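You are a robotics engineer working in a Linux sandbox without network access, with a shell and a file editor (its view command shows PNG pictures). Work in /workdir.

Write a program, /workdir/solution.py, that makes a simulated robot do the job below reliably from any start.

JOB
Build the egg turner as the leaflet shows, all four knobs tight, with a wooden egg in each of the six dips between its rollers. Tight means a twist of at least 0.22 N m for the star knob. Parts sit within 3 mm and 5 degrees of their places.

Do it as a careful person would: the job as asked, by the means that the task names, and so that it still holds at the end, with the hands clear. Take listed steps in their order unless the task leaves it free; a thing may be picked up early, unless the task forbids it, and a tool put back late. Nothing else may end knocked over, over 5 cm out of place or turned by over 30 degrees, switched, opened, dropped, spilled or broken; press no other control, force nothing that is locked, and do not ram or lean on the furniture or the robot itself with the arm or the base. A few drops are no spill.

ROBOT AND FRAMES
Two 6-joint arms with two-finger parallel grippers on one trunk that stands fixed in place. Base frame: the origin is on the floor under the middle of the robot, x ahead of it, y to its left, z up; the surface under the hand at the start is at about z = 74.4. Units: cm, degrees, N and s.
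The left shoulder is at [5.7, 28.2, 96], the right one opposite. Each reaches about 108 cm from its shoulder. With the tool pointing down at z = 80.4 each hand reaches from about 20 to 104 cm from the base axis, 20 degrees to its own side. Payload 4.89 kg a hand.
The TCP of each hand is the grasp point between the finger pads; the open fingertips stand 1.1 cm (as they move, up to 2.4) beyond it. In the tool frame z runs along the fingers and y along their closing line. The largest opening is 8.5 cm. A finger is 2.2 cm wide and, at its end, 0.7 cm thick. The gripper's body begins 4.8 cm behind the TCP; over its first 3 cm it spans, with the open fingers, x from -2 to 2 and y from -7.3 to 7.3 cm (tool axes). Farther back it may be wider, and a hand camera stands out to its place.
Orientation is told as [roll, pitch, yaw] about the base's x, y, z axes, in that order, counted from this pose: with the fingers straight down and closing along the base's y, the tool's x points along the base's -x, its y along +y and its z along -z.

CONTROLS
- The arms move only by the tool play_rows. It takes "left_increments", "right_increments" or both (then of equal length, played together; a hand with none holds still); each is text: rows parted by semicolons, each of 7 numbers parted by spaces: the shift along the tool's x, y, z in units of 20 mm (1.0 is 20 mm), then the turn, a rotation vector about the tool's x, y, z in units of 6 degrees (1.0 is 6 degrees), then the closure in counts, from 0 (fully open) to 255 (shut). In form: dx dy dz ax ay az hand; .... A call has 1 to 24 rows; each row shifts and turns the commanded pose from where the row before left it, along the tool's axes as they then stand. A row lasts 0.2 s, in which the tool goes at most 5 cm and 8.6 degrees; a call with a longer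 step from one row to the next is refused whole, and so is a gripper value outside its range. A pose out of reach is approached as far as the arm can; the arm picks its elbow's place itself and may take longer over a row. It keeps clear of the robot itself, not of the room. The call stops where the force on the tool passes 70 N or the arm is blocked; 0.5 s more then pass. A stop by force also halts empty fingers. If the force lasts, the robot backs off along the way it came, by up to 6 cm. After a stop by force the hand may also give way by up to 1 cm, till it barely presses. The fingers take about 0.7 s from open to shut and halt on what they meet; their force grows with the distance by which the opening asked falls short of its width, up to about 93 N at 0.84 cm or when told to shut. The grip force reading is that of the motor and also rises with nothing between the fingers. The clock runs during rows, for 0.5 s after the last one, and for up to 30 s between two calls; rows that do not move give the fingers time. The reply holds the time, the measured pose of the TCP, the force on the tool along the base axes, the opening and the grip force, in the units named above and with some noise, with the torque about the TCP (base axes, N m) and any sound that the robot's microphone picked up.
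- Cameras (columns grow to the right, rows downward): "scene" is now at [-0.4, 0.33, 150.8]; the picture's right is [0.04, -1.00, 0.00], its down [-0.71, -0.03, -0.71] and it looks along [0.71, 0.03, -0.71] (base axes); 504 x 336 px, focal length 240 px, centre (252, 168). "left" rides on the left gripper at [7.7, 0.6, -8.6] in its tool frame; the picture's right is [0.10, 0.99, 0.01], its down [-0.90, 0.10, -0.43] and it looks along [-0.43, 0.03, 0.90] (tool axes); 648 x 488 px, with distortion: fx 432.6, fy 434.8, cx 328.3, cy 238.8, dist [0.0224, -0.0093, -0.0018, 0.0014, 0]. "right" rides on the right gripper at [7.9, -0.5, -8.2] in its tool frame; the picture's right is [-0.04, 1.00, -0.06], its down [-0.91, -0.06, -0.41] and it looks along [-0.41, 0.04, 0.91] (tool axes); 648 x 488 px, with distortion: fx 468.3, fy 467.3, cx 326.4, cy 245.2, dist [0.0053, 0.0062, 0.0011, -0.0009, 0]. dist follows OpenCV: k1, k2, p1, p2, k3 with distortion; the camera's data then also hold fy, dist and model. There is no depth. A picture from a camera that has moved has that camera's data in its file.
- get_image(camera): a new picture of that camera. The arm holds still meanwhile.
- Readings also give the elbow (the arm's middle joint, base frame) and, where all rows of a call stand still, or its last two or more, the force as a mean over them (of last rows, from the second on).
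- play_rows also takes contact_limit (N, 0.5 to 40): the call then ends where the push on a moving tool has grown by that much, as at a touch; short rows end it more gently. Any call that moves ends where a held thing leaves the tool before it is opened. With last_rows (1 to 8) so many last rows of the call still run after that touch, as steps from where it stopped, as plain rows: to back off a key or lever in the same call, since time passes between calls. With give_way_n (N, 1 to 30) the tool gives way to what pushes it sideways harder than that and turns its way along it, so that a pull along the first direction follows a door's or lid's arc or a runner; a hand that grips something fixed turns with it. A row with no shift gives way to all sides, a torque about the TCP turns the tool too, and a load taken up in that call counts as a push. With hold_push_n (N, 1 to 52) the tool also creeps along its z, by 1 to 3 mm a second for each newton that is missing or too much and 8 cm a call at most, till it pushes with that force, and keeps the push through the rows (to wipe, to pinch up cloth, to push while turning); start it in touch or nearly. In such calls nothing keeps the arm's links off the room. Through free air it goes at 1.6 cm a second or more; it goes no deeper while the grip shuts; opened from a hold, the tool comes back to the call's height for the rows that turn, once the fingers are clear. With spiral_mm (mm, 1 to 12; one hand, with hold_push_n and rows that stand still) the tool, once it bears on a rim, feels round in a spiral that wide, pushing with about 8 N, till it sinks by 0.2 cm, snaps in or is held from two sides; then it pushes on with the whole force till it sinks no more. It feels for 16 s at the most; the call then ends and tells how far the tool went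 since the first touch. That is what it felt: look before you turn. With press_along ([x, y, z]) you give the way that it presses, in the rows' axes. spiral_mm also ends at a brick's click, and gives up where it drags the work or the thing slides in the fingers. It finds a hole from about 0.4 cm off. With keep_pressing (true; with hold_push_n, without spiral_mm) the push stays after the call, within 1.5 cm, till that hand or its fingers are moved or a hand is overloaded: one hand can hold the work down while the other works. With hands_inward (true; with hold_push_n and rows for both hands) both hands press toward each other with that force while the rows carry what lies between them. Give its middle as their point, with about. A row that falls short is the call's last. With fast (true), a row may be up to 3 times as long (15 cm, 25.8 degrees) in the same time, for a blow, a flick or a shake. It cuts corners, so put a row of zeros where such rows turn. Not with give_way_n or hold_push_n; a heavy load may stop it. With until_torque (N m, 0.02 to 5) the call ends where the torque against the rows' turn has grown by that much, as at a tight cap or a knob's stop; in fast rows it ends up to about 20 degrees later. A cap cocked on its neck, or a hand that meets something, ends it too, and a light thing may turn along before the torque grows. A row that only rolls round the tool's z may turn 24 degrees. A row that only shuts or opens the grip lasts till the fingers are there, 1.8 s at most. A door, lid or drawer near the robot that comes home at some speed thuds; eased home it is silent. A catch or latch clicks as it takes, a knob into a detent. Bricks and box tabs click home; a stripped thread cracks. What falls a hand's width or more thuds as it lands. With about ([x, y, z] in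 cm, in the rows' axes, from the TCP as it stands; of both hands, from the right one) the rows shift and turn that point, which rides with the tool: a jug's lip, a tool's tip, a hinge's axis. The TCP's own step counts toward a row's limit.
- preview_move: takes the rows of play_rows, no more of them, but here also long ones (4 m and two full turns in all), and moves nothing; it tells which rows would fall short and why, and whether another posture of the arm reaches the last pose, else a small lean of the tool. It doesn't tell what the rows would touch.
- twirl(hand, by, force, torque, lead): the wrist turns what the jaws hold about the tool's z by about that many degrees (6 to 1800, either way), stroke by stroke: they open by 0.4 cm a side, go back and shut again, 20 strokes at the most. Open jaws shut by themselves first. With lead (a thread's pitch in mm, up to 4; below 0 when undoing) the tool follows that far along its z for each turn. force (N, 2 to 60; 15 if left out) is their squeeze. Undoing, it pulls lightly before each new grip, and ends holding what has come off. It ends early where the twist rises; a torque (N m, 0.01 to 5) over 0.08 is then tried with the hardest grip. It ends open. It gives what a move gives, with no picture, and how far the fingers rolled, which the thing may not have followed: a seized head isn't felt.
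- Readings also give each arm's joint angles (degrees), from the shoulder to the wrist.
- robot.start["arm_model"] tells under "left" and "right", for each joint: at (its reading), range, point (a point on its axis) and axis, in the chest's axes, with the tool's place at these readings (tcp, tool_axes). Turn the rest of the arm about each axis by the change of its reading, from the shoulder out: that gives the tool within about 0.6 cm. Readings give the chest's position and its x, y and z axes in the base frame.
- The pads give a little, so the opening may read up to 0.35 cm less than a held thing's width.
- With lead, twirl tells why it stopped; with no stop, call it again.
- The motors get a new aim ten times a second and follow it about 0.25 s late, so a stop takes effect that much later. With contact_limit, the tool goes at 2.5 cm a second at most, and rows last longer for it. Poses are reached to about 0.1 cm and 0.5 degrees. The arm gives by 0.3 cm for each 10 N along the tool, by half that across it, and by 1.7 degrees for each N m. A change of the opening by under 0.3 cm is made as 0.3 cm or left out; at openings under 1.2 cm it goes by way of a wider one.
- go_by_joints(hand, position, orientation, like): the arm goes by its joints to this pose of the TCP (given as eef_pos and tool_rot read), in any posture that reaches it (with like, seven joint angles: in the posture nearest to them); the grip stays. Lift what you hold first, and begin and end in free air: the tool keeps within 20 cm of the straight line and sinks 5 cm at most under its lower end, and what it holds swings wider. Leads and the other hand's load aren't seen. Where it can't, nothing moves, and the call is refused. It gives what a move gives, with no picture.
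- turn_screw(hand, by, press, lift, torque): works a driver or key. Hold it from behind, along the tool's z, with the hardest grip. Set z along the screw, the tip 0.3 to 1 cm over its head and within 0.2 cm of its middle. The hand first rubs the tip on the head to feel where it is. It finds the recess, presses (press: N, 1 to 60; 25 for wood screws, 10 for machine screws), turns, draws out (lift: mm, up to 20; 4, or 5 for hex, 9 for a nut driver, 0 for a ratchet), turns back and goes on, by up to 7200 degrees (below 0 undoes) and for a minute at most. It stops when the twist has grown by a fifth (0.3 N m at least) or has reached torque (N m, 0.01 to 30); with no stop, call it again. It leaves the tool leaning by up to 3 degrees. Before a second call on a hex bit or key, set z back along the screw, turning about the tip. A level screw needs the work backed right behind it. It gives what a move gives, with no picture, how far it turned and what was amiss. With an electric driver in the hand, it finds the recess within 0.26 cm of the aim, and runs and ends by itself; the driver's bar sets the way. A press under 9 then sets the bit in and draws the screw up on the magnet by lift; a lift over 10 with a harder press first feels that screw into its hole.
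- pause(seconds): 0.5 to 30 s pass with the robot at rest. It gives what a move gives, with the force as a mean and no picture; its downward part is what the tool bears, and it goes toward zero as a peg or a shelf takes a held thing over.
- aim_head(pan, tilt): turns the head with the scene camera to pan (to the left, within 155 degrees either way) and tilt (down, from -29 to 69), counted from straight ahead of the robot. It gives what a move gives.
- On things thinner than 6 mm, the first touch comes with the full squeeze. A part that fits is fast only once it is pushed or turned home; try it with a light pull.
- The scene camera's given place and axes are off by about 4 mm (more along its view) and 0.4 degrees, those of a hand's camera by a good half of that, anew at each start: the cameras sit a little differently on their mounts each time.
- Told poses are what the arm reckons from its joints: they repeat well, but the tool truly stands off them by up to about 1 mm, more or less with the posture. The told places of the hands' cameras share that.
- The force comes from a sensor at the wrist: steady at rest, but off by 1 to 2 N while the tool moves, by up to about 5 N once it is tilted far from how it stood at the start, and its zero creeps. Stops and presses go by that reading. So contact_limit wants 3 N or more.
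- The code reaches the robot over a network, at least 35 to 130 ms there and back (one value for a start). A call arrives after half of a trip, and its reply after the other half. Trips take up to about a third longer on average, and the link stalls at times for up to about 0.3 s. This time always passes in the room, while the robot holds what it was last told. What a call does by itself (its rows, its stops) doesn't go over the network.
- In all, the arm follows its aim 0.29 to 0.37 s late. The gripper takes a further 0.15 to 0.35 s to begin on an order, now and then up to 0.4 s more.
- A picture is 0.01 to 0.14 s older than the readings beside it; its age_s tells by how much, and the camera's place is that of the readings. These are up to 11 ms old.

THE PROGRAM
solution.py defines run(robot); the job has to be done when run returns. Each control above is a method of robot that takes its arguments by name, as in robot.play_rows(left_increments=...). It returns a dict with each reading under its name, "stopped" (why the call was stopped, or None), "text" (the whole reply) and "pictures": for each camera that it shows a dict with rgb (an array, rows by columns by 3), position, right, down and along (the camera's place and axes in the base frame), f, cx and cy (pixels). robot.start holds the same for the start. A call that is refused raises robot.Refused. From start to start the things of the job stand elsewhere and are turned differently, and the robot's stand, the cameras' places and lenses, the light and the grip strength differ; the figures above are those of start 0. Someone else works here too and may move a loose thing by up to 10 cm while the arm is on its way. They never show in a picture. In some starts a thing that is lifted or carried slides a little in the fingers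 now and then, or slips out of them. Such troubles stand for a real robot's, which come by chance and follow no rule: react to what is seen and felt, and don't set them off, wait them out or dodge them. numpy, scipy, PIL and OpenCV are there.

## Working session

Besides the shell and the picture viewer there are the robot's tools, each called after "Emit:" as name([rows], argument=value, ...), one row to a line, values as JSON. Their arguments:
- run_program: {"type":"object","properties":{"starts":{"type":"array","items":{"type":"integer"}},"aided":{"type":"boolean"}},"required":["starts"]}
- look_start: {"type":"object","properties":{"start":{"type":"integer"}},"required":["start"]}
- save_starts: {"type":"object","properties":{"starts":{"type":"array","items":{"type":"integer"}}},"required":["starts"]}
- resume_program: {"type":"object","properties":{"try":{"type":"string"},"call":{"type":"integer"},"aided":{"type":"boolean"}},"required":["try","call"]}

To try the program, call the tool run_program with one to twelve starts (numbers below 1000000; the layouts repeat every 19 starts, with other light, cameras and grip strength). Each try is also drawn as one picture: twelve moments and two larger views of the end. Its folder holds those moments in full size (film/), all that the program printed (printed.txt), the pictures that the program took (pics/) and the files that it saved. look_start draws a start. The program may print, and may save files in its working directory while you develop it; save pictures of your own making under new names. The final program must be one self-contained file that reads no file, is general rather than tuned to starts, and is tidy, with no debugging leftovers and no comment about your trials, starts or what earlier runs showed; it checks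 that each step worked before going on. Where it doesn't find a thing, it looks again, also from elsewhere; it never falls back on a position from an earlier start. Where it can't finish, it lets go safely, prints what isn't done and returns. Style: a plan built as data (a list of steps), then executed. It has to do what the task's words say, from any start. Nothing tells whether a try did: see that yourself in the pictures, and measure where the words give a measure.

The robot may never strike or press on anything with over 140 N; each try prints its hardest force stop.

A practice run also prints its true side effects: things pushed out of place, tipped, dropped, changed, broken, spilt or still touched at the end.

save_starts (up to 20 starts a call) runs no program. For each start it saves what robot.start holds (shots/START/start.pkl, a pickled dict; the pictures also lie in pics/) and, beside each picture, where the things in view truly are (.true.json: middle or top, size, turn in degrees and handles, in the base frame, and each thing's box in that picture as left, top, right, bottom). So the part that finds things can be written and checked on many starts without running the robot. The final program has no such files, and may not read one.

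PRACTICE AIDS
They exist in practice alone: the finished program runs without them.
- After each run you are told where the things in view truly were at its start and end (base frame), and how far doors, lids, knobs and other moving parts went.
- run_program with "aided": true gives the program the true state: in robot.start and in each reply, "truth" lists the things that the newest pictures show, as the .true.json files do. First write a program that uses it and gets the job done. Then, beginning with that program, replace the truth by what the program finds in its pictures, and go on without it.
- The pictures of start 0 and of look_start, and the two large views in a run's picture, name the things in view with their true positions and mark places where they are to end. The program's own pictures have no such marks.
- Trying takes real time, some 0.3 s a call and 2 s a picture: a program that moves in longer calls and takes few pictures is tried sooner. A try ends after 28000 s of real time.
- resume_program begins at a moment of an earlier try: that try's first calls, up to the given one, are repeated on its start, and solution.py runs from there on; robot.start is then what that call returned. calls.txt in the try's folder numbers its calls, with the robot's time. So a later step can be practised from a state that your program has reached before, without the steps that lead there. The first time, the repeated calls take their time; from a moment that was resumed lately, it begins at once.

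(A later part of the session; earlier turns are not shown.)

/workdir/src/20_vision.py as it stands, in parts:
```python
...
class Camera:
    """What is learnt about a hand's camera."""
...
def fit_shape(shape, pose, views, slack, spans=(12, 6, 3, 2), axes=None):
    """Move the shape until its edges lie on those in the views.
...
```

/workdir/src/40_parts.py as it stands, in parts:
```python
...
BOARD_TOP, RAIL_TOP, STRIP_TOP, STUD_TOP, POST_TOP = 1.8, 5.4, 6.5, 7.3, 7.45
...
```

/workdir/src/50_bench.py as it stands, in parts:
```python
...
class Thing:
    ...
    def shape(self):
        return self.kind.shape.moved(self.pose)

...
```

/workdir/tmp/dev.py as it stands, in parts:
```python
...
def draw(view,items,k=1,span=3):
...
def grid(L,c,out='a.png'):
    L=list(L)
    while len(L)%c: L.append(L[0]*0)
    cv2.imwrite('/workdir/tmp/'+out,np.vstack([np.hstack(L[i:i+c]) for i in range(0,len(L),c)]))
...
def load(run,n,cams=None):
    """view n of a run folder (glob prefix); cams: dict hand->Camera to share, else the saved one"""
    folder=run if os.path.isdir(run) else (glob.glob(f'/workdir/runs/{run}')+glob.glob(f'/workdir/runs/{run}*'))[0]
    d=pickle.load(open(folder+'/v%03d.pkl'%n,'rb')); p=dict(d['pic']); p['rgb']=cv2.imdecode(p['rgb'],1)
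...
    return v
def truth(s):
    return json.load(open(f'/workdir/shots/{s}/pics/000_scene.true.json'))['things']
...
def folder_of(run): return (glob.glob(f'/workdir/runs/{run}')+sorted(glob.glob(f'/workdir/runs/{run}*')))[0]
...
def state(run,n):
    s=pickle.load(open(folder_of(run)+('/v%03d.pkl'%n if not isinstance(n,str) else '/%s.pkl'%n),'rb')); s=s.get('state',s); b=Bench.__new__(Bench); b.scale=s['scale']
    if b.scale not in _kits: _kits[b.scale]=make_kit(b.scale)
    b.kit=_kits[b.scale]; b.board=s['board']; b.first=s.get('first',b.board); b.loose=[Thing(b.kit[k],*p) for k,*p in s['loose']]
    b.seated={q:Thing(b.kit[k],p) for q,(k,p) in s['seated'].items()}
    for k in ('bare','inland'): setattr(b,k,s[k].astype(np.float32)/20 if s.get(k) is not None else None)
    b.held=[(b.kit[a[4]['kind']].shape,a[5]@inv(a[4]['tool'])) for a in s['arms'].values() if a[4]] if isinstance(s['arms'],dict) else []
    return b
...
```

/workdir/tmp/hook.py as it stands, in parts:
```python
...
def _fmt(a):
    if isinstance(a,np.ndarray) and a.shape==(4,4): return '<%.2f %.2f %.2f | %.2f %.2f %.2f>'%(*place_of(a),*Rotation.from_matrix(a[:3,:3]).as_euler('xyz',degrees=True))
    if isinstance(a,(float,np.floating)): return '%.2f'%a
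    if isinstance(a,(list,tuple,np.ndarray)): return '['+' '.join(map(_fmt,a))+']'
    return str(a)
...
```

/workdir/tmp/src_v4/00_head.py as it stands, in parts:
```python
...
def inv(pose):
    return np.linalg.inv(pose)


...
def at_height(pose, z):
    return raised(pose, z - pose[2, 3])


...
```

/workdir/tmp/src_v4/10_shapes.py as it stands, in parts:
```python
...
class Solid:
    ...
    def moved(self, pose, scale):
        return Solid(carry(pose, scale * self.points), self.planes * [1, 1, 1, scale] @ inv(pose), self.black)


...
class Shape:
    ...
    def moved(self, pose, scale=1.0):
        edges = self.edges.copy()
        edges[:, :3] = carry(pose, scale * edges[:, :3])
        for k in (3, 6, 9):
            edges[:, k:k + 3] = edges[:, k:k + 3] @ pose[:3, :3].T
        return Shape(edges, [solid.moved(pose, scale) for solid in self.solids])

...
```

```bash
cd /workdir && cat tmp/u6.py; echo ------; cat tmp/dev.py; echo ------; cat tmp/hook.py; echo -----; cat mk.py; cat sum.sh; cat tq.sh
```

```text
exec(open('/workdir/tmp/dev.py').read())
run='036_start119'
S=pickle.load(open(folder_of(run)+'/v011.pkl','rb'))['state']; b=state(run,11); ims=[]
for n in range(6,11):
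    v=load(run,n); v.camera.seat,v.camera.table=S['arms']['left'][:2]
    f=fit_shape(b.kit['board'].shape,b.board,[v],(1e-4,),(3,2)); print(n,f.support,f.count)
    ims.append(draw(v,[(b.kit['board'].shape,b.board)],.85))
grid(ims,3)
------
import glob,pickle,json,numpy as np,cv2,sys,os,re
np.set_printoptions(precision=3,suppress=True,linewidth=170)
exec(''.join(open(f).read() for f in sorted(glob.glob('/workdir/src/*.py'))))
def pklview(run,name,cam,h):
    d=pickle.load(open(glob.glob(f'/workdir/runs/{run}*')[0]+f'/{name}.pkl','rb')); r=d['read']
    return View(d,cam,shift(*r[h+'_eef_pos'])@turn(*r[h+'_tool_rot'])@DOWN,r[h+'_grip_width'])
def draw(view,items,k=1,span=3):
    im=cv2.resize((255*(view.rgb/255)**0.8*(0.6+0.4*view.clear[...,None])).astype('u1')[:,:,::-1],None,fx=k,fy=k,interpolation=cv2.INTER_CUBIC)
    for sh,pose in items:
        T=inv(view.pose)@pose; P,n,f,w=match_edges(view,sh,T,span)
        if not len(P): continue
        for a,b,c in zip(view.pixels(carry(T,P)),f,w):
            ok=c>.5 and np.linalg.norm(a-b)<span/2
            cv2.circle(im,tuple(((a+.5)*k*8-4).round().astype(int)),8,(0,255,0) if ok else (255,0,255),-1,cv2.LINE_AA,3)
    return im[::-1,::-1].copy()
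def grid(L,c,out='a.png'):
    L=list(L)
    while len(L)%c: L.append(L[0]*0)
    cv2.imwrite('/workdir/tmp/'+out,np.vstack([np.hstack(L[i:i+c]) for i in range(0,len(L),c)]))
def dimfit(build,d0,pose,views,s,slack,spans=(6,4,3,2,2),quiet=False):
    """fit named dimensions together with the pose"""
    from scipy.optimize import least_squares
    names=list(d0); d=np.array([d0[k] for k in names],float); slack=np.array(slack,float)
    for span in spans:
        sh=build(**dict(zip(names,d))).moved(np.eye(4),s); E=sh.edges
        J=np.array([(build(**dict(zip(names,d+1e-6*e))).edges[:,:3]*s-E[:,:3])/1e-6 for e in np.eye(len(d))])
        M=[]
        for v in views:
            P,n,f,w=match_edges(v,sh,inv(v.pose)@pose,span)
            idx=np.array([np.abs(E[:,:3]-p).sum(1).argmin() for p in P],int); M.append((P,n,f,w,J[:,idx]))
        def res(x):
            T=pose@twist(x[:6]*(slack>0))
            return np.concatenate([w*((v.pixels(carry(inv(v.pose)@T,P+np.tensordot(x[6:],j,1)))-f)*n).sum(1) for v,(P,n,f,w,j) in zip(views,M)]+[x[:6]*.1,x[6:]*1])
        r=least_squares(res,np.zeros(6+len(d)),loss='cauchy',f_scale=span/4)
        pose=pose@twist(r.x[:6]*(slack>0)); d=d+r.x[6:]
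    if not quiet: print({k:round(float(v),3) for k,v in zip(names,d)},place_of(pose),round(yaw_of(pose),2),'med',np.median(np.abs(r.fun)).round(2))
    return build(**dict(zip(names,d))).moved(np.eye(4),s),pose

def load(run,n,cams=None):
    """view n of a run folder (glob prefix); cams: dict hand->Camera to share, else the saved one"""
    folder=run if os.path.isdir(run) else (glob.glob(f'/workdir/runs/{run}')+glob.glob(f'/workdir/runs/{run}*'))[0]
    d=pickle.load(open(folder+'/v%03d.pkl'%n,'rb')); p=dict(d['pic']); p['rgb']=cv2.imdecode(p['rgb'],1)
    cam=cams[d['hand']] if cams else Camera(d['seat'],d.get('bias',np.eye(4)),d['table'])
    v=View(p,cam,d['tool'],d['opening']); v.id=n; v.tool=d['tool']; v.hand=d['hand']
    return v
def truth(s):
    return json.load(open(f'/workdir/shots/{s}/pics/000_scene.true.json'))['things']
def plain(v,k=1):
    return cv2.resize(v.rgb.astype('u1')[::-1,::-1,::-1].copy(),None,fx=k,fy=k,interpolation=cv2.INTER_AREA)
def fake_arms(s=0):
    class R: pass
    r=R(); r.start=pickle.load(open(f'/workdir/shots/{s}/start.pkl','rb')); link=Link(r)
    return Arm(link,'left'),Arm(link,'right')
_h=open('/workdir/tmp/hook.py').read(); exec(_h[:_h.index('def _look')])
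def folder_of(run): return (glob.glob(f'/workdir/runs/{run}')+sorted(glob.glob(f'/workdir/runs/{run}*')))[0]
_kits={}
def state(run,n):
    s=pickle.load(open(folder_of(run)+('/v%03d.pkl'%n if not isinstance(n,str) else '/%s.pkl'%n),'rb')); s=s.get('state',s); b=Bench.__new__(Bench); b.scale=s['scale']
    if b.scale not in _kits: _kits[b.scale]=make_kit(b.scale)
    b.kit=_kits[b.scale]; b.board=s['board']; b.first=s.get('first',b.board); b.loose=[Thing(b.kit[k],*p) for k,*p in s['loose']]
    b.seated={q:Thing(b.kit[k],p) for q,(k,p) in s['seated'].items()}
    for k in ('bare','inland'): setattr(b,k,s[k].astype(np.float32)/20 if s.get(k) is not None else None)
    b.held=[(b.kit[a[4]['kind']].shape,a[5]@inv(a[4]['tool'])) for a in s['arms'].values() if a[4]] if isinstance(s['arms'],dict) else []
    return b
def overlay(run,n,k=1,m=None):
    v=load(run,n); b=state(run,n if m is None else m); items=[(t.kind.shape,t.pose) for t in b.loose]+b.held
    if b.board is not None: items.append((b.kit['board'].shape+b.seated_shape(),b.board))
    im=draw(v,items,k); cv2.putText(im,str(n),(5,20),0,.7,(0,255,255),2); return im
------

# ---- development only
import pickle as _pk, time as _tm, traceback as _tb, base64 as _b64, zlib as _zl
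_loud=False; _truth=[]; _n=[0]; _calls=[0]; _job=[None]; Thing.score=0
def _fmt(a):
    if isinstance(a,np.ndarray) and a.shape==(4,4): return '<%.2f %.2f %.2f | %.2f %.2f %.2f>'%(*place_of(a),*Rotation.from_matrix(a[:3,:3]).as_euler('xyz',degrees=True))
    if isinstance(a,(float,np.floating)): return '%.2f'%a
    if isinstance(a,(list,tuple,np.ndarray)): return '['+' '.join(map(_fmt,a))+']'
    return str(a)
def note(*a): print('c%d v%d'%(_calls[0],_n[0]-1),*map(_fmt,a))
def _state(job):
    b=job.bench
    def hold(h): return h and dict(kind=h.kind.name,grip=h.grip.__dict__,tool=h.tool,width=h.width,origin=h.origin)
    return dict(scale=b.scale,board=b.board,loose=[(t.kind.name,t.pose,t.fallen) for t in b.loose],seated={k:(t.kind.name,t.pose) for k,t in b.seated.items()},
        first=b.first,arms={a.name:(a.camera.seat,a.camera.table,a.aim,a.asked,hold(a.hold),a.pose) for a in job.arms},calls=_calls[0],n=_n[0],finished=job.finished,drawn=job.drawn,bias={a.name:a.camera.bias for a in job.arms})
def _restore(job,s):
    b=job.bench; b.resize(s['scale']); b.board=s['board']; b.loose=[Thing(b.kit[k],*p) for k,*p in s['loose']]
    b.seated={q:Thing(b.kit[k],p) for q,(k,p) in s['seated'].items()}; b.first=s.get('first',s['board']); job.finished=s.get('finished',set()); job.drawn=s.get('drawn',bool(s['seated']))
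    for k in ('bare','inland'):
        if s.get(k) is not None: setattr(b,k,s[k].astype(np.float32)/20)
    A=s['arms'] if isinstance(s['arms'],dict) else dict(zip(('left','right'),[(*x,None,None) for x in s['arms']]))
    for a in job.arms:
        a.camera.seat,a.camera.table,a.aim,a.asked,h,_=A[a.name]
        a.camera.bias=s.get('bias',{}).get(a.name,np.eye(4))
        if h: a.hold=Hold(a,b.kit[h['kind']],Grip(**h['grip']),h['tool'],h['width'],h['origin'])
    _calls[0],_n[0]=s['calls'],s['n']
def _look(self):
    r=self.link.robot.get_image(camera=self.name); pic=r["pictures"][self.name]; _calls[0]+=1
    _truth[:]=r.get('truth') or []
    v=View(pic,self.camera,self.pose,self.opening); v.id=_n[0]; _n[0]+=1
    d=dict(pic); d['rgb']=cv2.imencode('.png',d['rgb'])[1]
    _pk.dump(dict(pic=d,hand=self.name,tool=self.pose,opening=self.opening,seat=self.camera.seat,bias=self.camera.bias,table=self.camera.table,state=_state(_job[0]),truth=list(_truth)),open('v%03d.pkl'%v.id,'wb'))
    return v
Arm.look=_look
_call=Link.call
class Cap(BaseException): pass
_cap=[1700]
def _counted(self,control,**k):
    if _calls[0]>_cap[0]: raise Cap()
    _calls[0]+=1; r=_call(self,control,**k)
    extra=[l for l in r['text'].split('\n') if 'sound' in l.lower() or 'heard' in l.lower()]
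    if (r['stopped'] and (_loud or 'contact_limit' not in k and 'until_torque' not in k)) or extra: note('REPLY',control,r['stopped'],extra)
    hands=[h for h in ('left','right') if h+'_increments' in k or k.get('hand')==h] or _last[:]
    _last[:]=hands
    with open('log.txt','a') as f:
        for h in hands:
            print('c%d'%_calls[0],'%.1f'%r['clock'],control[:5],h[0],k.get(h+'_increments','').count(';')+1,*['%s=%s'%(a[:5],_fmt(b)) for a,b in k.items() if 'increm' not in a and a!='seconds'],
                  _fmt(r[h+'_eef_pos']),_fmt(r[h+'_tool_rot']),'F',_fmt(r.get(h+'_mean force',r[h+'_ft_force'])),'T',_fmt(r[h+'_ft_torque']),'w',r[h+'_grip_width'],r[h+'_grasp_force'],*['other '+_fmt(a.reading('ft_force')) for a in _job[0].arms if a.pressing and a.name!=h],(r['stopped'] or '')[11:110],file=f)
    return r
_last=['right']
Link.call=_counted
_init=Job.__init__
def _init2(self,robot): _init(self,robot); _job[0]=self
Job.__init__=_init2
_go=Arm.go
def _go2(self,*w,**k):
    _go(self,*w,**k); t=self.within_reach(w[-1])
    if self.asked==0: return
    if np.linalg.norm(place_of(t-self.pose))>.4 or angle_between(t,self.pose)>1.3: note('OFF COURSE',self.name,inv(t)@self.pose,self.posture(t))
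Arm.go=_go2
def checkpoint(text=''):
    s=_state(_job[0]); b=_job[0].bench
    for k in ('bare','inland'):
        if getattr(b,k) is not None: s[k]=np.clip(getattr(b,k)*20,0,255).astype('u1')
    _pk.dump(s,open('ck%d.pkl'%_calls[0],'wb')); note('== CHECKPOINT',text,'clock',_job[0].arms[0].link.reply['clock'],_tm.strftime('%H:%M'))
def _wrap(name):
    f=getattr(Job,name)
    def g(self,*a):
        checkpoint(name+' '+(a[0].kind if a else '')); return f(self,*a)
    setattr(Job,name,g)
    for s in PLAN:
        if s.finish is f: s.finish=g
for _k in ('mount','nudge','tighten','take_stock','stand_down'): _wrap(_k)
def guarded(f):
    def run(robot):
        try: f(robot)
        except Cap: print('CRASH: call cap')
        except Exception: print('CRASH',_tb.format_exc()[-1200:])
        print(' '*3000)
    return run
-----
#!/usr/bin/env python3
"""mk.py [--ck runs/X/ckN.pkl] [extra.py | code ...] : build a development solution.py"""
import sys,glob,base64,zlib
a=sys.argv[1:]; s=''.join(open(f).read() for f in sorted(glob.glob('/workdir/src/*.py')))+open('/workdir/tmp/hook.py').read()
if a and a[0]=='--ck':
    s+='\n_CK=%r\n'%base64.b64encode(zlib.compress(open(glob.glob(a[1])[0],'rb').read()))
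    s+='def resumed(robot):\n    job=Job(robot); _restore(job,_pk.loads(_zl.decompress(_b64.b64decode(_CK)))); return job\n'
    s+='def run(robot):\n    job=resumed(robot); job.carry_out(PLAN); job.stand_down()\n'; a=a[2:]
for f in a: s+='\n'+(open(f).read() if f.endswith('.py') else f+'\n')
s+='\nrun=guarded(run)\n'
open('/workdir/solution.py','w').write(s); compile(s,'solution.py','exec')
#!/bin/bash
for d in /workdir/runs/$1*; do echo "== $(basename $d) $(grep CHECKPOINT $d/printed.txt | tail -1 | cut -c1-70)"; grep -E -B1 "Setback" $d/printed.txt | grep -v '^--' | cut -c1-130; grep -E "OFF COURSE|Not done|nudge [a-z]* \[|is built" $d/printed.txt | cut -c1-150 | head -12; grep -A30 CRASH $d/printed.txt | grep -v '^ *$' | tail -6; done
#!/bin/bash
for d in /workdir/runs/$1*; do echo "== $(basename $d)"; awk '/ stroke /{printf "%s %s %s: ",$1,$4,$5; on=1} /   torque/{printf "%s ", $4} / tight /{printf "| h=%s w=%s ",$4,$5; done=1} / board .*</{if(done){print $(NF-6),$(NF-5),$NF; done=0}}' $d/printed.txt | sed 's/0\././g' | cut -c1-230; done
```

```bash
cd /workdir && ls runs | tail -15; head -50 runs/036_start119/log.txt | cut -c1-230; head -30 runs/036_start119/printed.txt | cut -c1-200
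```

```text
033_start95
034_start95
035_start99
036_start114
036_start116
036_start117
036_start118
036_start119
036_start120
036_start122
036_start126
036_start127
036_start128
036_start129
036_start132
c1 2.8 play_ l 10 [49.03 41.00 104.01] [0.50 -46.00 -46.50] F [2.20 -0.50 -0.20] T [0.06 0.22 -0.16] w 8.51 0.1 
c2 4.5 play_ r 5 [55.96 -41.99 111.96] [0.10 -0.20 -0.20] F [-0.90 -0.20 -0.90] T [0.04 -0.10 -0.01] w 8.51 0.0 
c4 6.2 play_ r 4 [68.02 -52.05 111.97] [0.00 -11.90 0.00] F [-0.90 1.20 0.30] T [-0.17 -0.13 -0.03] w 8.51 0.1 
c6 8.2 play_ r 6 [66.00 -26.04 111.94] [0.00 -12.00 -0.20] F [-0.50 0.60 0.10] T [-0.06 -0.09 0.00] w 8.51 0.0 
c8 10.0 play_ r 5 [57.92 -5.03 111.94] [0.10 -3.20 -0.20] F [-0.30 0.00 -1.40] T [0.03 -0.07 0.00] w 8.51 0.1 
c10 13.0 play_ r 11 [48.95 -40.98 103.92] [0.10 -46.30 45.80] F [1.30 1.60 1.60] T [-0.17 0.22 0.02] w 8.51 0.0 
c11 15.5 play_ l 9 [56.05 42.00 111.99] [0.10 -0.30 -0.10] F [0.20 -0.70 -0.10] T [0.10 0.02 0.02] w 8.51 0.1 
c13 17.2 play_ l 4 [68.06 52.02 112.02] [-0.10 -11.80 0.00] F [0.80 -0.10 0.20] T [0.02 0.10 0.00] w 8.51 0.1 
c15 19.2 play_ l 6 [65.97 26.05 111.98] [0.00 -11.90 0.10] F [1.20 -0.20 0.00] T [0.01 0.16 0.01] w 8.51 0.1 
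c17 21.0 play_ l 5 [57.96 5.02 112.00] [0.10 -3.10 -0.20] F [0.30 0.20 0.20] T [-0.04 0.05 0.01] w 8.51 0.0 
c19 27.6 play_ l 11 [80.44 1.39 81.83] [0.10 0.10 3.20] F [-0.20 0.10 0.50] T [-0.01 -0.05 0.03] w 0.0 46.7 
c20 32.3 play_ l 24 conta=4 [80.48 1.35 79.28] [0.10 0.00 3.20] F [-0.40 -0.50 0.40] T [0.06 -0.09 0.02] w 0.0 46.7 row 21 (left hand): the force on the tool changed by as much as was asked; the commanded pose now l
c21 34.6 play_ l 8 [80.46 1.35 90.33] [0.10 0.00 3.20] F [0.00 0.20 -0.70] T [-0.02 -0.01 0.01] w 0.0 46.3 
c22 38.3 play_ l 10 [76.23 -3.90 100.66] [0.10 0.10 73.60] F [0.60 0.10 -0.20] T [0.00 0.07 0.01] w 8.51 0.1 
c24 41.1 play_ l 10 [72.03 -0.15 100.69] [-0.20 -8.10 3.40] F [1.00 -0.30 0.40] T [0.05 0.14 0.00] w 8.51 0.1 
c26 44.3 play_ l 12 [78.41 10.26 100.58] [0.10 -4.90 -86.60] F [0.10 -1.10 0.10] T [0.15 0.00 0.00] w 8.51 0.0 
c28 47.9 play_ l 12 [48.89 40.94 103.86] [0.10 -46.10 -46.00] F [1.80 -0.40 -0.10] T [0.06 0.18 -0.15] w 8.51 0.0 
c29 52.9 play_ r 16 [80.67 -0.16 82.20] [-0.10 0.30 3.40] F [-0.50 -0.60 -0.10] T [0.09 -0.08 0.01] w 0.0 41.9 
c30 58.2 play_ r 24 conta=4 [80.66 -0.18 79.17] [-0.10 0.30 3.50] F [-0.10 -0.80 0.30] T [0.10 -0.01 0.02] w 0.0 42.1 row 24 (right hand): the force on the tool changed by as much as was asked; the commanded pose now 
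c31 60.5 play_ r 8 [80.60 -0.20 90.08] [-0.10 0.20 3.50] F [0.00 -0.50 -1.50] T [0.08 0.00 -0.02] w 0.0 42.2 
c32 64.2 play_ r 10 [75.74 4.55 101.10] [0.30 -0.20 -66.70] F [-0.20 0.00 -0.90] T [0.01 -0.03 -0.01] w 8.51 0.1 
c34 67.0 play_ r 10 [72.05 0.26 101.08] [0.20 -8.20 3.40] F [0.40 1.00 -0.40] T [-0.10 0.05 -0.01] w 8.51 0.1 
c36 70.2 play_ r 12 [79.66 -9.23 101.06] [-0.10 -5.10 93.60] F [0.10 0.10 -0.30] T [0.00 0.02 0.00] w 8.51 0.0 
c38 103.8 play_ r 13 [48.96 -41.00 103.84] [-0.10 -46.30 45.90] F [1.90 1.60 2.30] T [-0.20 0.32 0.07] w 8.51 0.0 
c39 106.7 play_ l 11 [79.53 39.64 89.95] [0.00 0.30 5.30] F [0.10 -0.40 -0.10] T [0.04 0.01 0.02] w 8.51 0.1 
c41 108.7 play_ l 6 [79.31 39.66 82.50] [0.00 0.20 5.30] F [0.20 -0.30 0.50] T [0.06 0.01 0.02] w 2.89 0.0 
c43 109.8 play_ l 1 [79.24 39.54 81.97] [0.00 0.10 5.30] F [0.60 -0.40 0.10] T [0.06 0.08 0.02] w 2.89 0.0 
c44 112.3 play_ l 9 conta=6 [79.28 39.58 79.00] [0.00 0.10 5.30] F [0.20 -0.40 0.80] T [0.06 0.02 0.03] w 2.89 0.2 
c45 113.8 play_ l 1 [79.27 39.58 79.00] [0.00 0.10 5.30] F [-0.06 -0.22 0.57] T [0.05 -0.19 0.05] w 1.81 55.5 
c46 115.3 play_ l 4 [79.22 39.56 81.97] [0.00 0.30 5.30] F [0.10 -0.30 -1.50] T [0.04 0.09 0.01] w 1.81 55.4 
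c47 119.5 play_ l 17 [78.19 11.39 96.10] [0.10 -0.20 -86.90] F [-0.30 0.20 -0.70] T [0.06 -0.04 0.02] w 1.81 54.8 
c50 121.9 play_ l 7 [78.61 8.64 87.10] [-0.10 0.20 -87.70] F [0.00 -0.10 -0.80] T [0.11 -0.01 0.02] w 1.81 55.5 
c52 123.0 play_ l 1 [78.62 8.64 87.13] [0.00 0.20 -87.70] F [0.10 -0.10 -0.90] T [0.10 -0.01 0.02] w 1.81 55.8 
c53 125.0 play_ l 24 conta=5 [78.62 8.64 86.36] [0.00 0.30 -87.70] F [0.50 -0.40 1.20] T [0.17 0.03 0.01] w 1.81 55.5 row 7 (left hand): the force on the tool changed by as much as was asked; the commanded pose now li
c54 126.5 play_ l 24 conta=10 [78.62 8.64 86.36] [0.00 0.30 -87.70] F [0.80 -0.30 1.30] T [0.14 0.04 0.01] w 1.81 55.6 row 5 (left hand): the force on the tool changed by as much as was asked; the commanded pose now li
c55 128.2 play_ l 5 conta=8 [78.58 8.67 87.20] [-0.10 0.20 -87.70] F [-0.10 -0.40 -1.10] T [0.14 -0.03 0.00] w 1.81 55.1 
c56 129.8 play_ l 4 [78.59 11.59 96.08] [-0.10 0.20 -87.70] F [0.00 -0.20 -1.50] T [0.11 0.00 0.02] w 1.81 55.2 
c59 132.2 play_ l 7 [78.72 8.57 87.19] [-0.10 0.20 -87.70] F [0.20 -0.10 -0.50] T [0.11 0.04 0.03] w 1.81 55.5 
c61 133.2 play_ l 1 [78.72 8.57 87.21] [-0.10 0.20 -87.70] F [0.26 -0.13 -0.81] T [0.14 0.06 0.03] w 1.81 55.3 
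c62 135.2 play_ l 24 conta=5 [78.73 8.57 86.38] [0.00 0.30 -87.80] F [0.00 -0.60 0.90] T [0.16 0.02 -0.03] w 1.81 54.3 row 7 (left hand): the force on the tool changed by as much as was asked; the commanded pose now li
c63 136.8 play_ l 24 conta=10 [78.72 8.57 86.37] [0.00 0.30 -87.80] F [0.30 -0.70 1.00] T [0.20 0.01 -0.02] w 1.81 55.5 row 5 (left hand): the force on the tool changed by as much as was asked; the commanded pose now li
c64 138.5 play_ l 5 conta=8 [78.69 8.55 87.15] [-0.10 0.20 -87.70] F [-0.30 -0.20 -1.50] T [0.12 -0.05 -0.01] w 1.81 54.9 
c65 140.1 play_ l 4 [78.50 11.49 96.02] [-0.10 0.20 -87.70] F [0.00 -0.30 -1.10] T [0.14 0.00 0.00] w 1.81 55.3 
c68 142.5 play_ l 7 [78.63 8.46 87.13] [-0.10 0.00 -87.70] F [0.20 -0.50 -0.70] T [0.16 0.03 0.02] w 1.81 54.4 
c70 143.6 play_ l 1 [78.63 8.46 87.15] [-0.10 0.00 -87.70] F [0.15 -0.27 -0.61] T [0.16 0.01 0.02] w 1.81 55.2 
c71 145.6 play_ l 24 conta=5 [78.65 8.47 86.39] [0.00 0.30 -87.70] F [0.20 -0.50 1.10] T [0.22 0.03 0.02] w 1.81 54.6 row 8 (left hand): the force on the tool changed by as much as was asked; the commanded pose now li
c72 147.3 play_ l 24 conta=10 [78.66 8.44 86.34] [0.00 0.80 -87.70] F [0.40 -0.10 1.30] T [0.24 0.01 -0.01] w 1.81 55.5 row 5 (left hand): the force on the tool changed by as much as was asked; the commanded pose now li
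c73 149.0 play_ l 5 conta=8 [78.60 8.49 87.15] [0.00 0.10 -87.70] F [0.10 -0.30 -1.80] T [0.13 0.02 0.00] w 1.81 55.3 
c74 150.6 play_ l 4 [78.51 11.89 95.98] [0.00 -0.60 -87.80] F [0.00 -0.20 -1.50] T [0.13 0.01 0.01] w 1.81 55.2 
c77 153.0 play_ l 7 [78.66 8.75 87.13] [-0.10 -0.20 -87.80] F [-0.30 -0.50 -1.10] T [0.16 -0.04 0.02] w 1.81 55.6 
c37 v13 == CHECKPOINT mount rail clock 70.20 19:07
c37 v13 hold rail [0 -9.70 1.80 0] left <-7.59 0.00 3.99 | 0.00 0.00 0.00> 0.17 None
c40 v14 follow rail 0.93 192 <-0.22 -0.18 0.00 | 0.00 0.00 0.02>
c42 v15 follow rail 0.90 131 <-0.06 -0.06 0.00 | 0.00 0.00 -0.04>
c45 v15 width 1.81 1.80
c48 v16 in hand 0.82 172 <-0.18 0.24 -0.09 | -0.00 -0.25 0.00>
c49 v17 in hand 0.16 64 <0.01 -0.01 -0.00 | 0.00 0.00 -0.00>
c49 v17 board 0.80 0.68 158 <-0.05 0.16 0.00 | 0.00 0.00 -0.93>
c51 v18 in hand 0.11 63 <0.01 -0.00 0.00 | 0.00 0.00 -0.00>
c53 v18 lowered True 5.46
c54 v18 lowered True 5.46
c57 v19 in hand 0.78 172 <-0.18 0.22 -0.10 | 0.00 0.05 -0.00>
c58 v20 in hand 0.12 64 <0.00 -0.00 0.00 | 0.00 0.00 -0.00>
c58 v20 board 0.81 0.70 166 <0.01 -0.01 0.00 | 0.00 0.00 -0.01>
c60 v21 in hand 0.15 63 <0.00 0.02 0.00 | 0.00 0.00 -0.00>
c62 v21 lowered True 5.48
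c63 v21 lowered True 5.47
c66 v22 in hand 0.79 171 <-0.17 0.21 -0.05 | 0.00 0.03 -0.00>
c67 v23 in hand 0.13 65 <0.01 -0.00 0.00 | 0.00 0.00 -0.00>
c67 v23 board 0.79 0.67 164 <0.01 0.01 0.00 | 0.00 0.00 -0.00>
c69 v24 in hand 0.09 64 <-0.00 -0.00 -0.00 | -0.00 0.00 -0.00>
c71 v24 lowered True 5.49
c72 v24 lowered True 5.44
c75 v25 in hand 0.80 171 <-0.18 0.24 -0.09 | 0.00 -0.03 -0.00>
c76 v26 in hand 0.14 64 <0.00 -0.00 -0.00 | 0.00 0.00 -0.00>
c76 v26 board 0.82 0.71 163 <-0.01 0.00 0.00 | 0.00 0.00 -0.05>
c78 v27 in hand 0.15 65 <-0.00 -0.01 -0.00 | -0.00 0.00 -0.00>
c80 v27 lowered True 5.50
c81 v27 lowered True 5.50
c84 v28 in hand 0.78 171 <-0.16 0.21 -0.08 | -0.00 0.17 0.00>
```

```bash
cd /workdir && cat tmp/u2.py; cat > tmp/w1.py <<'E'
exec(open('/workdir/tmp/dev.py').read())
run='036_start119'
S=pickle.load(open(folder_of(run)+'/v011.pkl','rb'))['state']
b0=state(run,10); print(b0.scale,_fmt(b0.board)); b1=state(run,11); print(b1.scale,_fmt(b1.board),_fmt(S['arms']['left'][0])); b2=state(run,14); print(b2.scale,_fmt(b2.board))
cam=Camera(table=S['arms']['left'][1])
V={n:load(run,n,{'left':cam}) for n in range(4,11)}
for n in V:
    d=pickle.load(open(folder_of(run)+'/v%03d.pkl'%n,'rb')); print(n,d['pic'].get('age_s'),_fmt(inv(d['tool'])@V[n].told))
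sl=(1, 1, 0, 0, 0, 3, 0.05, 0.3, 0.3, 0.3, 0.4, 0.4, 0.4)
top=b1.table+BOARD_TOP*b1.scale
for sub in ([6,7,8,9,10],[6,7,8,9],[6,7,9,10],[7,8,10],[6,7,8,10]):
  for sp in ((16,8,4,3),(32,16,8,4,3)):
    f=fit_shape(b0.kit['board'].shape,at_height(b0.board,top-BOARD_TOP*b0.scale),[V[n] for n in sub],sl,sp+(3,2))
    print(sub,sp[0],'%.3f'%f.support,f.count,_fmt(f.pose),'%.4f'%(f.scale*b0.scale),_fmt(f.seat))
E
python3 tmp/w1.py; grep -i board runs/036_start119/*.txt | grep -v printed | head -5 | cut -c1-300; ls runs/036_start119 | grep -v pkl
```

```text
exec(open('/workdir/tmp/dev.py').read())
for s in map(int,sys.argv[2].split(",")):
    T=truth(s%19); b=[t for t in T if 'board' in t['name']][0]
    if s==99:
        for t in T:
            if 'knob' in t['name'] or 'board' in t['name']: print({k:v for k,v in t.items() if k!='box'})
    run=f"{sys.argv[1]}_start{s}"
    L=[l for l in open(folder_of(run)+'/log.txt') if 'conta=4' in l and 'changed' in l][:2]
    z=[float(re.search(r'\[(\S+) (\S+) (\S+)\]',l).group(3))-tip_length(0) for l in L]
    f=[re.search(r'F \[(\S+) (\S+) (\S+)\]',l).group(3) for l in L]
    b1,b2=state(run,11),state(run,14); S=pickle.load(open(folder_of(run)+'/v014.pkl','rb'))['state']
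    print(s,{k:v for k,v in b.items() if k not in('box','name')})
    print('   touch',_fmt(z),f,'L',_fmt(b1.board),'%.4f'%b1.scale,'R',_fmt(b2.board),'%.4f'%b2.scale)
    print('   seats',_fmt(S['arms']['left'][0]),_fmt(S['arms']['right'][0]))
1.0078042558192961 <88.51 0.79 74.64 | 0.00 0.00 -86.63>
1.0046255901443613 <88.51 1.35 75.11 | 0.00 0.00 -86.44> <-0.39 0.39 -0.36 | 0.01 0.92 0.28>
0.9993065047549028 <88.28 1.32 75.01 | 0.00 0.00 -86.79>
4 0.118 <7.40 0.18 -8.00 | -23.10 -2.46 85.82>
5 0.111 <7.42 0.20 -7.97 | -23.13 -2.46 85.76>
6 0.112 <7.36 0.16 -7.99 | -23.02 -2.57 85.80>
7 0.104 <7.40 0.17 -7.98 | -23.10 -2.54 85.81>
8 0.09 <7.43 0.16 -8.01 | -23.00 -2.48 85.82>
9 0.101 <7.37 0.18 -7.97 | -23.08 -2.53 85.74>
10 0.086 <7.40 0.16 -7.96 | -23.08 -2.42 85.75>
[6, 7, 8, 9, 10] 16 0.903 2170 <88.51 1.35 75.10 | 0.00 0.00 -86.44> 1.0045 <-0.38 0.39 -0.34 | 0.00 0.91 0.28>
[6, 7, 8, 9, 10] 32 0.904 2170 <88.51 1.35 75.10 | 0.00 0.00 -86.44> 1.0045 <-0.38 0.39 -0.34 | 0.00 0.91 0.28>
[6, 7, 8, 9] 16 0.941 1754 <88.52 1.31 75.10 | 0.00 0.00 -86.48> 1.0047 <-0.39 0.41 -0.41 | 0.03 0.91 0.32>
[6, 7, 8, 9] 32 0.940 1754 <88.52 1.31 75.10 | 0.00 0.00 -86.48> 1.0047 <-0.39 0.41 -0.41 | 0.03 0.91 0.32>
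[6, 7, 9, 10] 16 0.924 1735 <88.51 1.23 75.10 | 0.00 0.00 -86.67> 1.0066 <-0.27 0.15 -0.11 | -0.29 0.68 0.40>
[6, 7, 9, 10] 32 0.923 1735 <88.51 1.23 75.10 | 0.00 0.00 -86.66> 1.0066 <-0.27 0.15 -0.11 | -0.29 0.68 0.40>
[7, 8, 10] 16 0.937 1322 <88.52 1.53 75.10 | 0.00 0.00 -85.33> 1.0059 <-0.27 0.16 -0.21 | -0.23 0.72 -0.96>
[7, 8, 10] 32 0.938 1322 <88.52 1.53 75.10 | 0.00 0.00 -85.33> 1.0059 <-0.27 0.16 -0.21 | -0.23 0.72 -0.96>
[6, 7, 8, 10] 16 0.889 1715 <88.52 1.31 75.10 | 0.00 0.00 -86.58> 1.0054 <-0.36 0.52 -0.49 | 0.12 0.91 0.43>
[6, 7, 8, 10] 32 0.889 1714 <88.52 1.31 75.10 | 0.00 0.00 -86.58> 1.0054 <-0.37 0.52 -0.49 | 0.12 0.91 0.44>
calls.txt
film
film.png
log.txt
pics
printed.txt
solution.py
```

```bash
cd /workdir && cat >> tmp/w1.py <<'E'
print('----')
for sub in ([8,9,10],[6,7],[8,9],[9,10],[8,10]):
    f=fit_shape(b0.kit['board'].shape,at_height(b0.board,top-BOARD_TOP*b0.scale),[V[n] for n in sub],sl,(32,16,8,4,3,3,2))
    print(sub,'%.3f'%f.support,f.count,_fmt(f.pose),'%.4f'%(f.scale*b0.scale),_fmt(f.seat))
print('single, seat 0')
for n in range(6,11):
    f=fit_shape(b2.kit['board'].shape,b2.board,[V[n]],(1,1,1,0,0,3),(32,16,8,4,3,3,2))
    print(n,'%.3f'%f.support,f.count,_fmt(f.pose))
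print('seat only')
for n in range(6,11):
    f=fit_shape(b2.kit['board'].shape,b2.board,[V[n]],(0,0,0,0,0,0,0,1,1,1,2,2,2),(32,16,8,4,3,3,2))
    print(n,'%.3f'%f.support,f.count,_fmt(f.seat))
print([ {k:v for k,v in t.items() if k!='box'} for t in truth(119%19) if 'board' in t['name']])
E
python3 tmp/w1.py | sed -n '/----/,$p'; python3 tmp/u2.py 036 114,116,117,118,119,120,122,126,127,128,129,132 | grep -v "^[0-9]"
```

```text
----
[8, 9, 10] 0.916 1288 <88.38 1.26 75.10 | 0.00 0.00 -86.89> 0.9932 <0.14 0.25 0.27 | -0.05 0.04 0.44>
[6, 7] 0.976 875 <88.12 1.19 75.10 | 0.00 0.00 -86.75> 1.0085 <-0.05 0.17 -0.70 | 0.12 0.54 0.43>
[8, 9] 0.932 880 <88.48 1.28 75.10 | 0.00 0.00 -86.77> 0.9994 <-0.08 0.37 -0.05 | 0.03 0.37 0.47>
[9, 10] 0.966 865 <88.41 1.27 75.10 | 0.00 0.00 -86.70> 0.9977 <0.11 0.33 0.11 | 0.05 0.07 0.26>
[8, 10] 0.894 833 <88.46 1.33 75.10 | 0.00 0.00 -86.45> 1.0014 <0.06 0.29 -0.00 | 0.03 0.17 0.00>
single, seat 0
6 0.959 383 <88.06 1.11 75.53 | 0.00 0.00 -86.55>
7 0.978 489 <88.00 0.83 75.04 | 0.00 0.00 -86.24>
8 0.832 424 <88.57 0.98 74.81 | 0.00 0.00 -86.45>
9 0.963 457 <88.19 1.08 74.93 | 0.00 0.00 -86.24>
10 0.990 411 <88.24 1.57 75.03 | 0.00 0.00 -86.54>
seat only
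6 0.973 384 <-0.11 0.51 -0.06 | 0.42 0.50 0.46>
7 0.982 490 <-0.04 0.38 -0.04 | 0.10 0.62 0.46>
8 0.946 423 <0.12 -0.12 -0.01 | -0.69 0.36 0.40>
9 0.976 454 <-0.13 0.20 -0.06 | 0.09 0.53 0.50>
10 0.989 412 <0.12 0.41 0.06 | 0.32 -0.17 0.16>
[{'name': 'turner base board', 'centre': [88.2, 1.5, 78.6], 'size': [32.1, 22.9, 7.4], 'yaw': -87.0, 'tilt': 0, 'foot_top_z': [74.9, 82.4]}]
   touch [76.13 76.13] ['0.80', '2.10'] L <85.49 1.12 74.39 | 0.00 0.00 -96.72> 0.9700 R <85.45 1.14 74.39 | 0.00 0.00 -96.58> 0.9690
   seats <-0.10 0.14 0.01 | -0.12 0.21 0.04> <0.10 -0.20 -0.24 | -0.17 -0.23 0.03>
   touch [75.94 75.92] ['0.60', '1.10'] L <86.16 7.96 74.06 | 0.00 0.00 97.06> 1.0446 R <86.17 7.89 74.04 | 0.00 0.00 96.87> 1.0471
   seats <-0.02 0.14 -0.17 | 0.12 0.22 -0.30> <0.07 -0.03 -0.17 | -0.38 -0.22 -0.07>
   touch [75.53 75.52] ['1.20', '1.00'] L <85.19 6.99 73.59 | 0.00 0.00 96.66> 1.0792 R <85.22 6.89 73.58 | 0.00 0.00 96.70> 1.0806
   seats <0.04 0.10 -0.13 | 0.06 0.01 -0.05> <0.02 0.04 0.07 | 0.19 0.15 -0.10>
   touch [75.57 75.58] ['0.60', '0.60'] L <86.62 13.08 73.71 | 0.00 0.00 -87.72> 1.0361 R <86.64 12.91 73.71 | 0.00 0.00 -87.81> 1.0394
   seats <-0.11 0.36 -0.36 | 0.18 0.26 -0.19> <0.02 0.15 -0.05 | -0.10 -0.05 0.33>
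   touch [76.91 76.80] ['0.40', '0.30'] L <88.51 1.35 75.11 | 0.00 0.00 -86.44> 1.0046 R <88.28 1.32 75.01 | 0.00 0.00 -86.79> 0.9993
   seats <-0.39 0.39 -0.36 | 0.01 0.92 0.28> <-0.05 0.03 0.03 | 0.16 -0.23 -0.10>
   touch [75.71 75.78] ['0.10', '0.30'] L <86.11 2.62 73.82 | 0.00 0.00 -93.17> 1.0503 R <86.11 2.62 73.89 | 0.00 0.00 -93.28> 1.0526
   seats <-0.00 -0.01 -0.18 | 0.25 0.15 0.03> <-0.10 -0.01 0.28 | 0.32 -0.23 0.23>
   touch [75.90 76.00] ['1.10', '0.30'] L <84.65 9.24 74.05 | 0.00 0.00 -92.42> 1.0319 R <84.71 9.26 74.14 | 0.00 0.00 -92.33> 1.0338
   seats <-0.30 -0.45 -0.24 | -0.00 0.22 0.33> <0.18 0.05 0.25 | -0.52 0.03 -0.04>
   touch [74.85 74.88] ['1.30', '1.60'] L <92.44 1.31 73.13 | 0.00 0.00 -88.45> 0.9569 R <92.45 1.30 73.16 | 0.00 0.00 -88.46> 0.9571
   seats <-0.09 0.11 0.03 | 0.16 0.12 -0.13> <-0.03 0.03 0.41 | -0.09 0.06 0.27>
   touch [75.51 75.58] ['0.90', '0.00'] L <89.33 5.30 73.81 | 0.00 0.00 -92.97> 0.9448 R <89.31 5.14 73.89 | 0.00 0.00 -93.07> 0.9441
   seats <0.07 0.09 -0.60 | -0.02 -0.23 -0.07> <-0.04 -0.24 0.23 | -0.16 0.08 -0.40>
   touch [74.93 74.90] ['0.30', '1.30'] L <81.12 3.50 73.27 | 0.00 0.00 97.99> 0.9278 R <81.17 3.50 73.24 | 0.00 0.00 97.92> 0.9277
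   seats <0.04 0.29 0.26 | 0.26 0.11 -0.22> <0.11 0.01 -0.00 | -0.10 0.34 0.15>
   touch [75.56 75.55] ['0.60', '0.60'] L <94.08 5.09 73.83 | 0.00 0.00 -85.12> 0.9661 R <94.09 5.02 73.82 | 0.00 0.00 -85.23> 0.9636
   seats <-0.09 0.13 0.11 | 0.04 -0.00 0.04> <-0.00 -0.10 0.33 | -0.16 0.13 0.08>
   touch [75.14 75.20] ['0.70', '1.10'] L <88.88 4.88 73.48 | 0.00 0.00 -85.43> 0.9248 R <88.86 4.97 73.54 | 0.00 0.00 -85.35> 0.9244
   seats <-0.22 0.00 0.47 | 0.06 -0.11 -0.11> <-0.06 -0.04 -0.12 | -0.10 -0.08 -0.18>
```

```bash
cd /workdir && cat > tmp/w2.py <<'E'
exec(open('/workdir/tmp/w1.py').read().split("for sub in")[0])
f=fit_shape(b0.kit['board'].shape,at_height(b0.board,75.0),[V[n] for n in (9,10)],sl,(32,16,8,4,3,3,2))
print('%.3f'%f.support,f.count,_fmt(f.pose),'%.4f'%(f.scale*b0.scale),_fmt(f.seat))
cam.seat=f.seat; sh=b0.kit['board'].shape.moved(np.eye(4),f.scale)
grid([draw(V[n],[(sh,f.pose)],1.5) for n in (8,7)],1)
E
python3 tmp/w2.py | tail -1
```

```text
0.966 865 <88.44 1.27 75.00 | 0.00 0.00 -86.70> 1.0001 <0.11 0.28 0.11 | 0.05 0.06 0.26>
```

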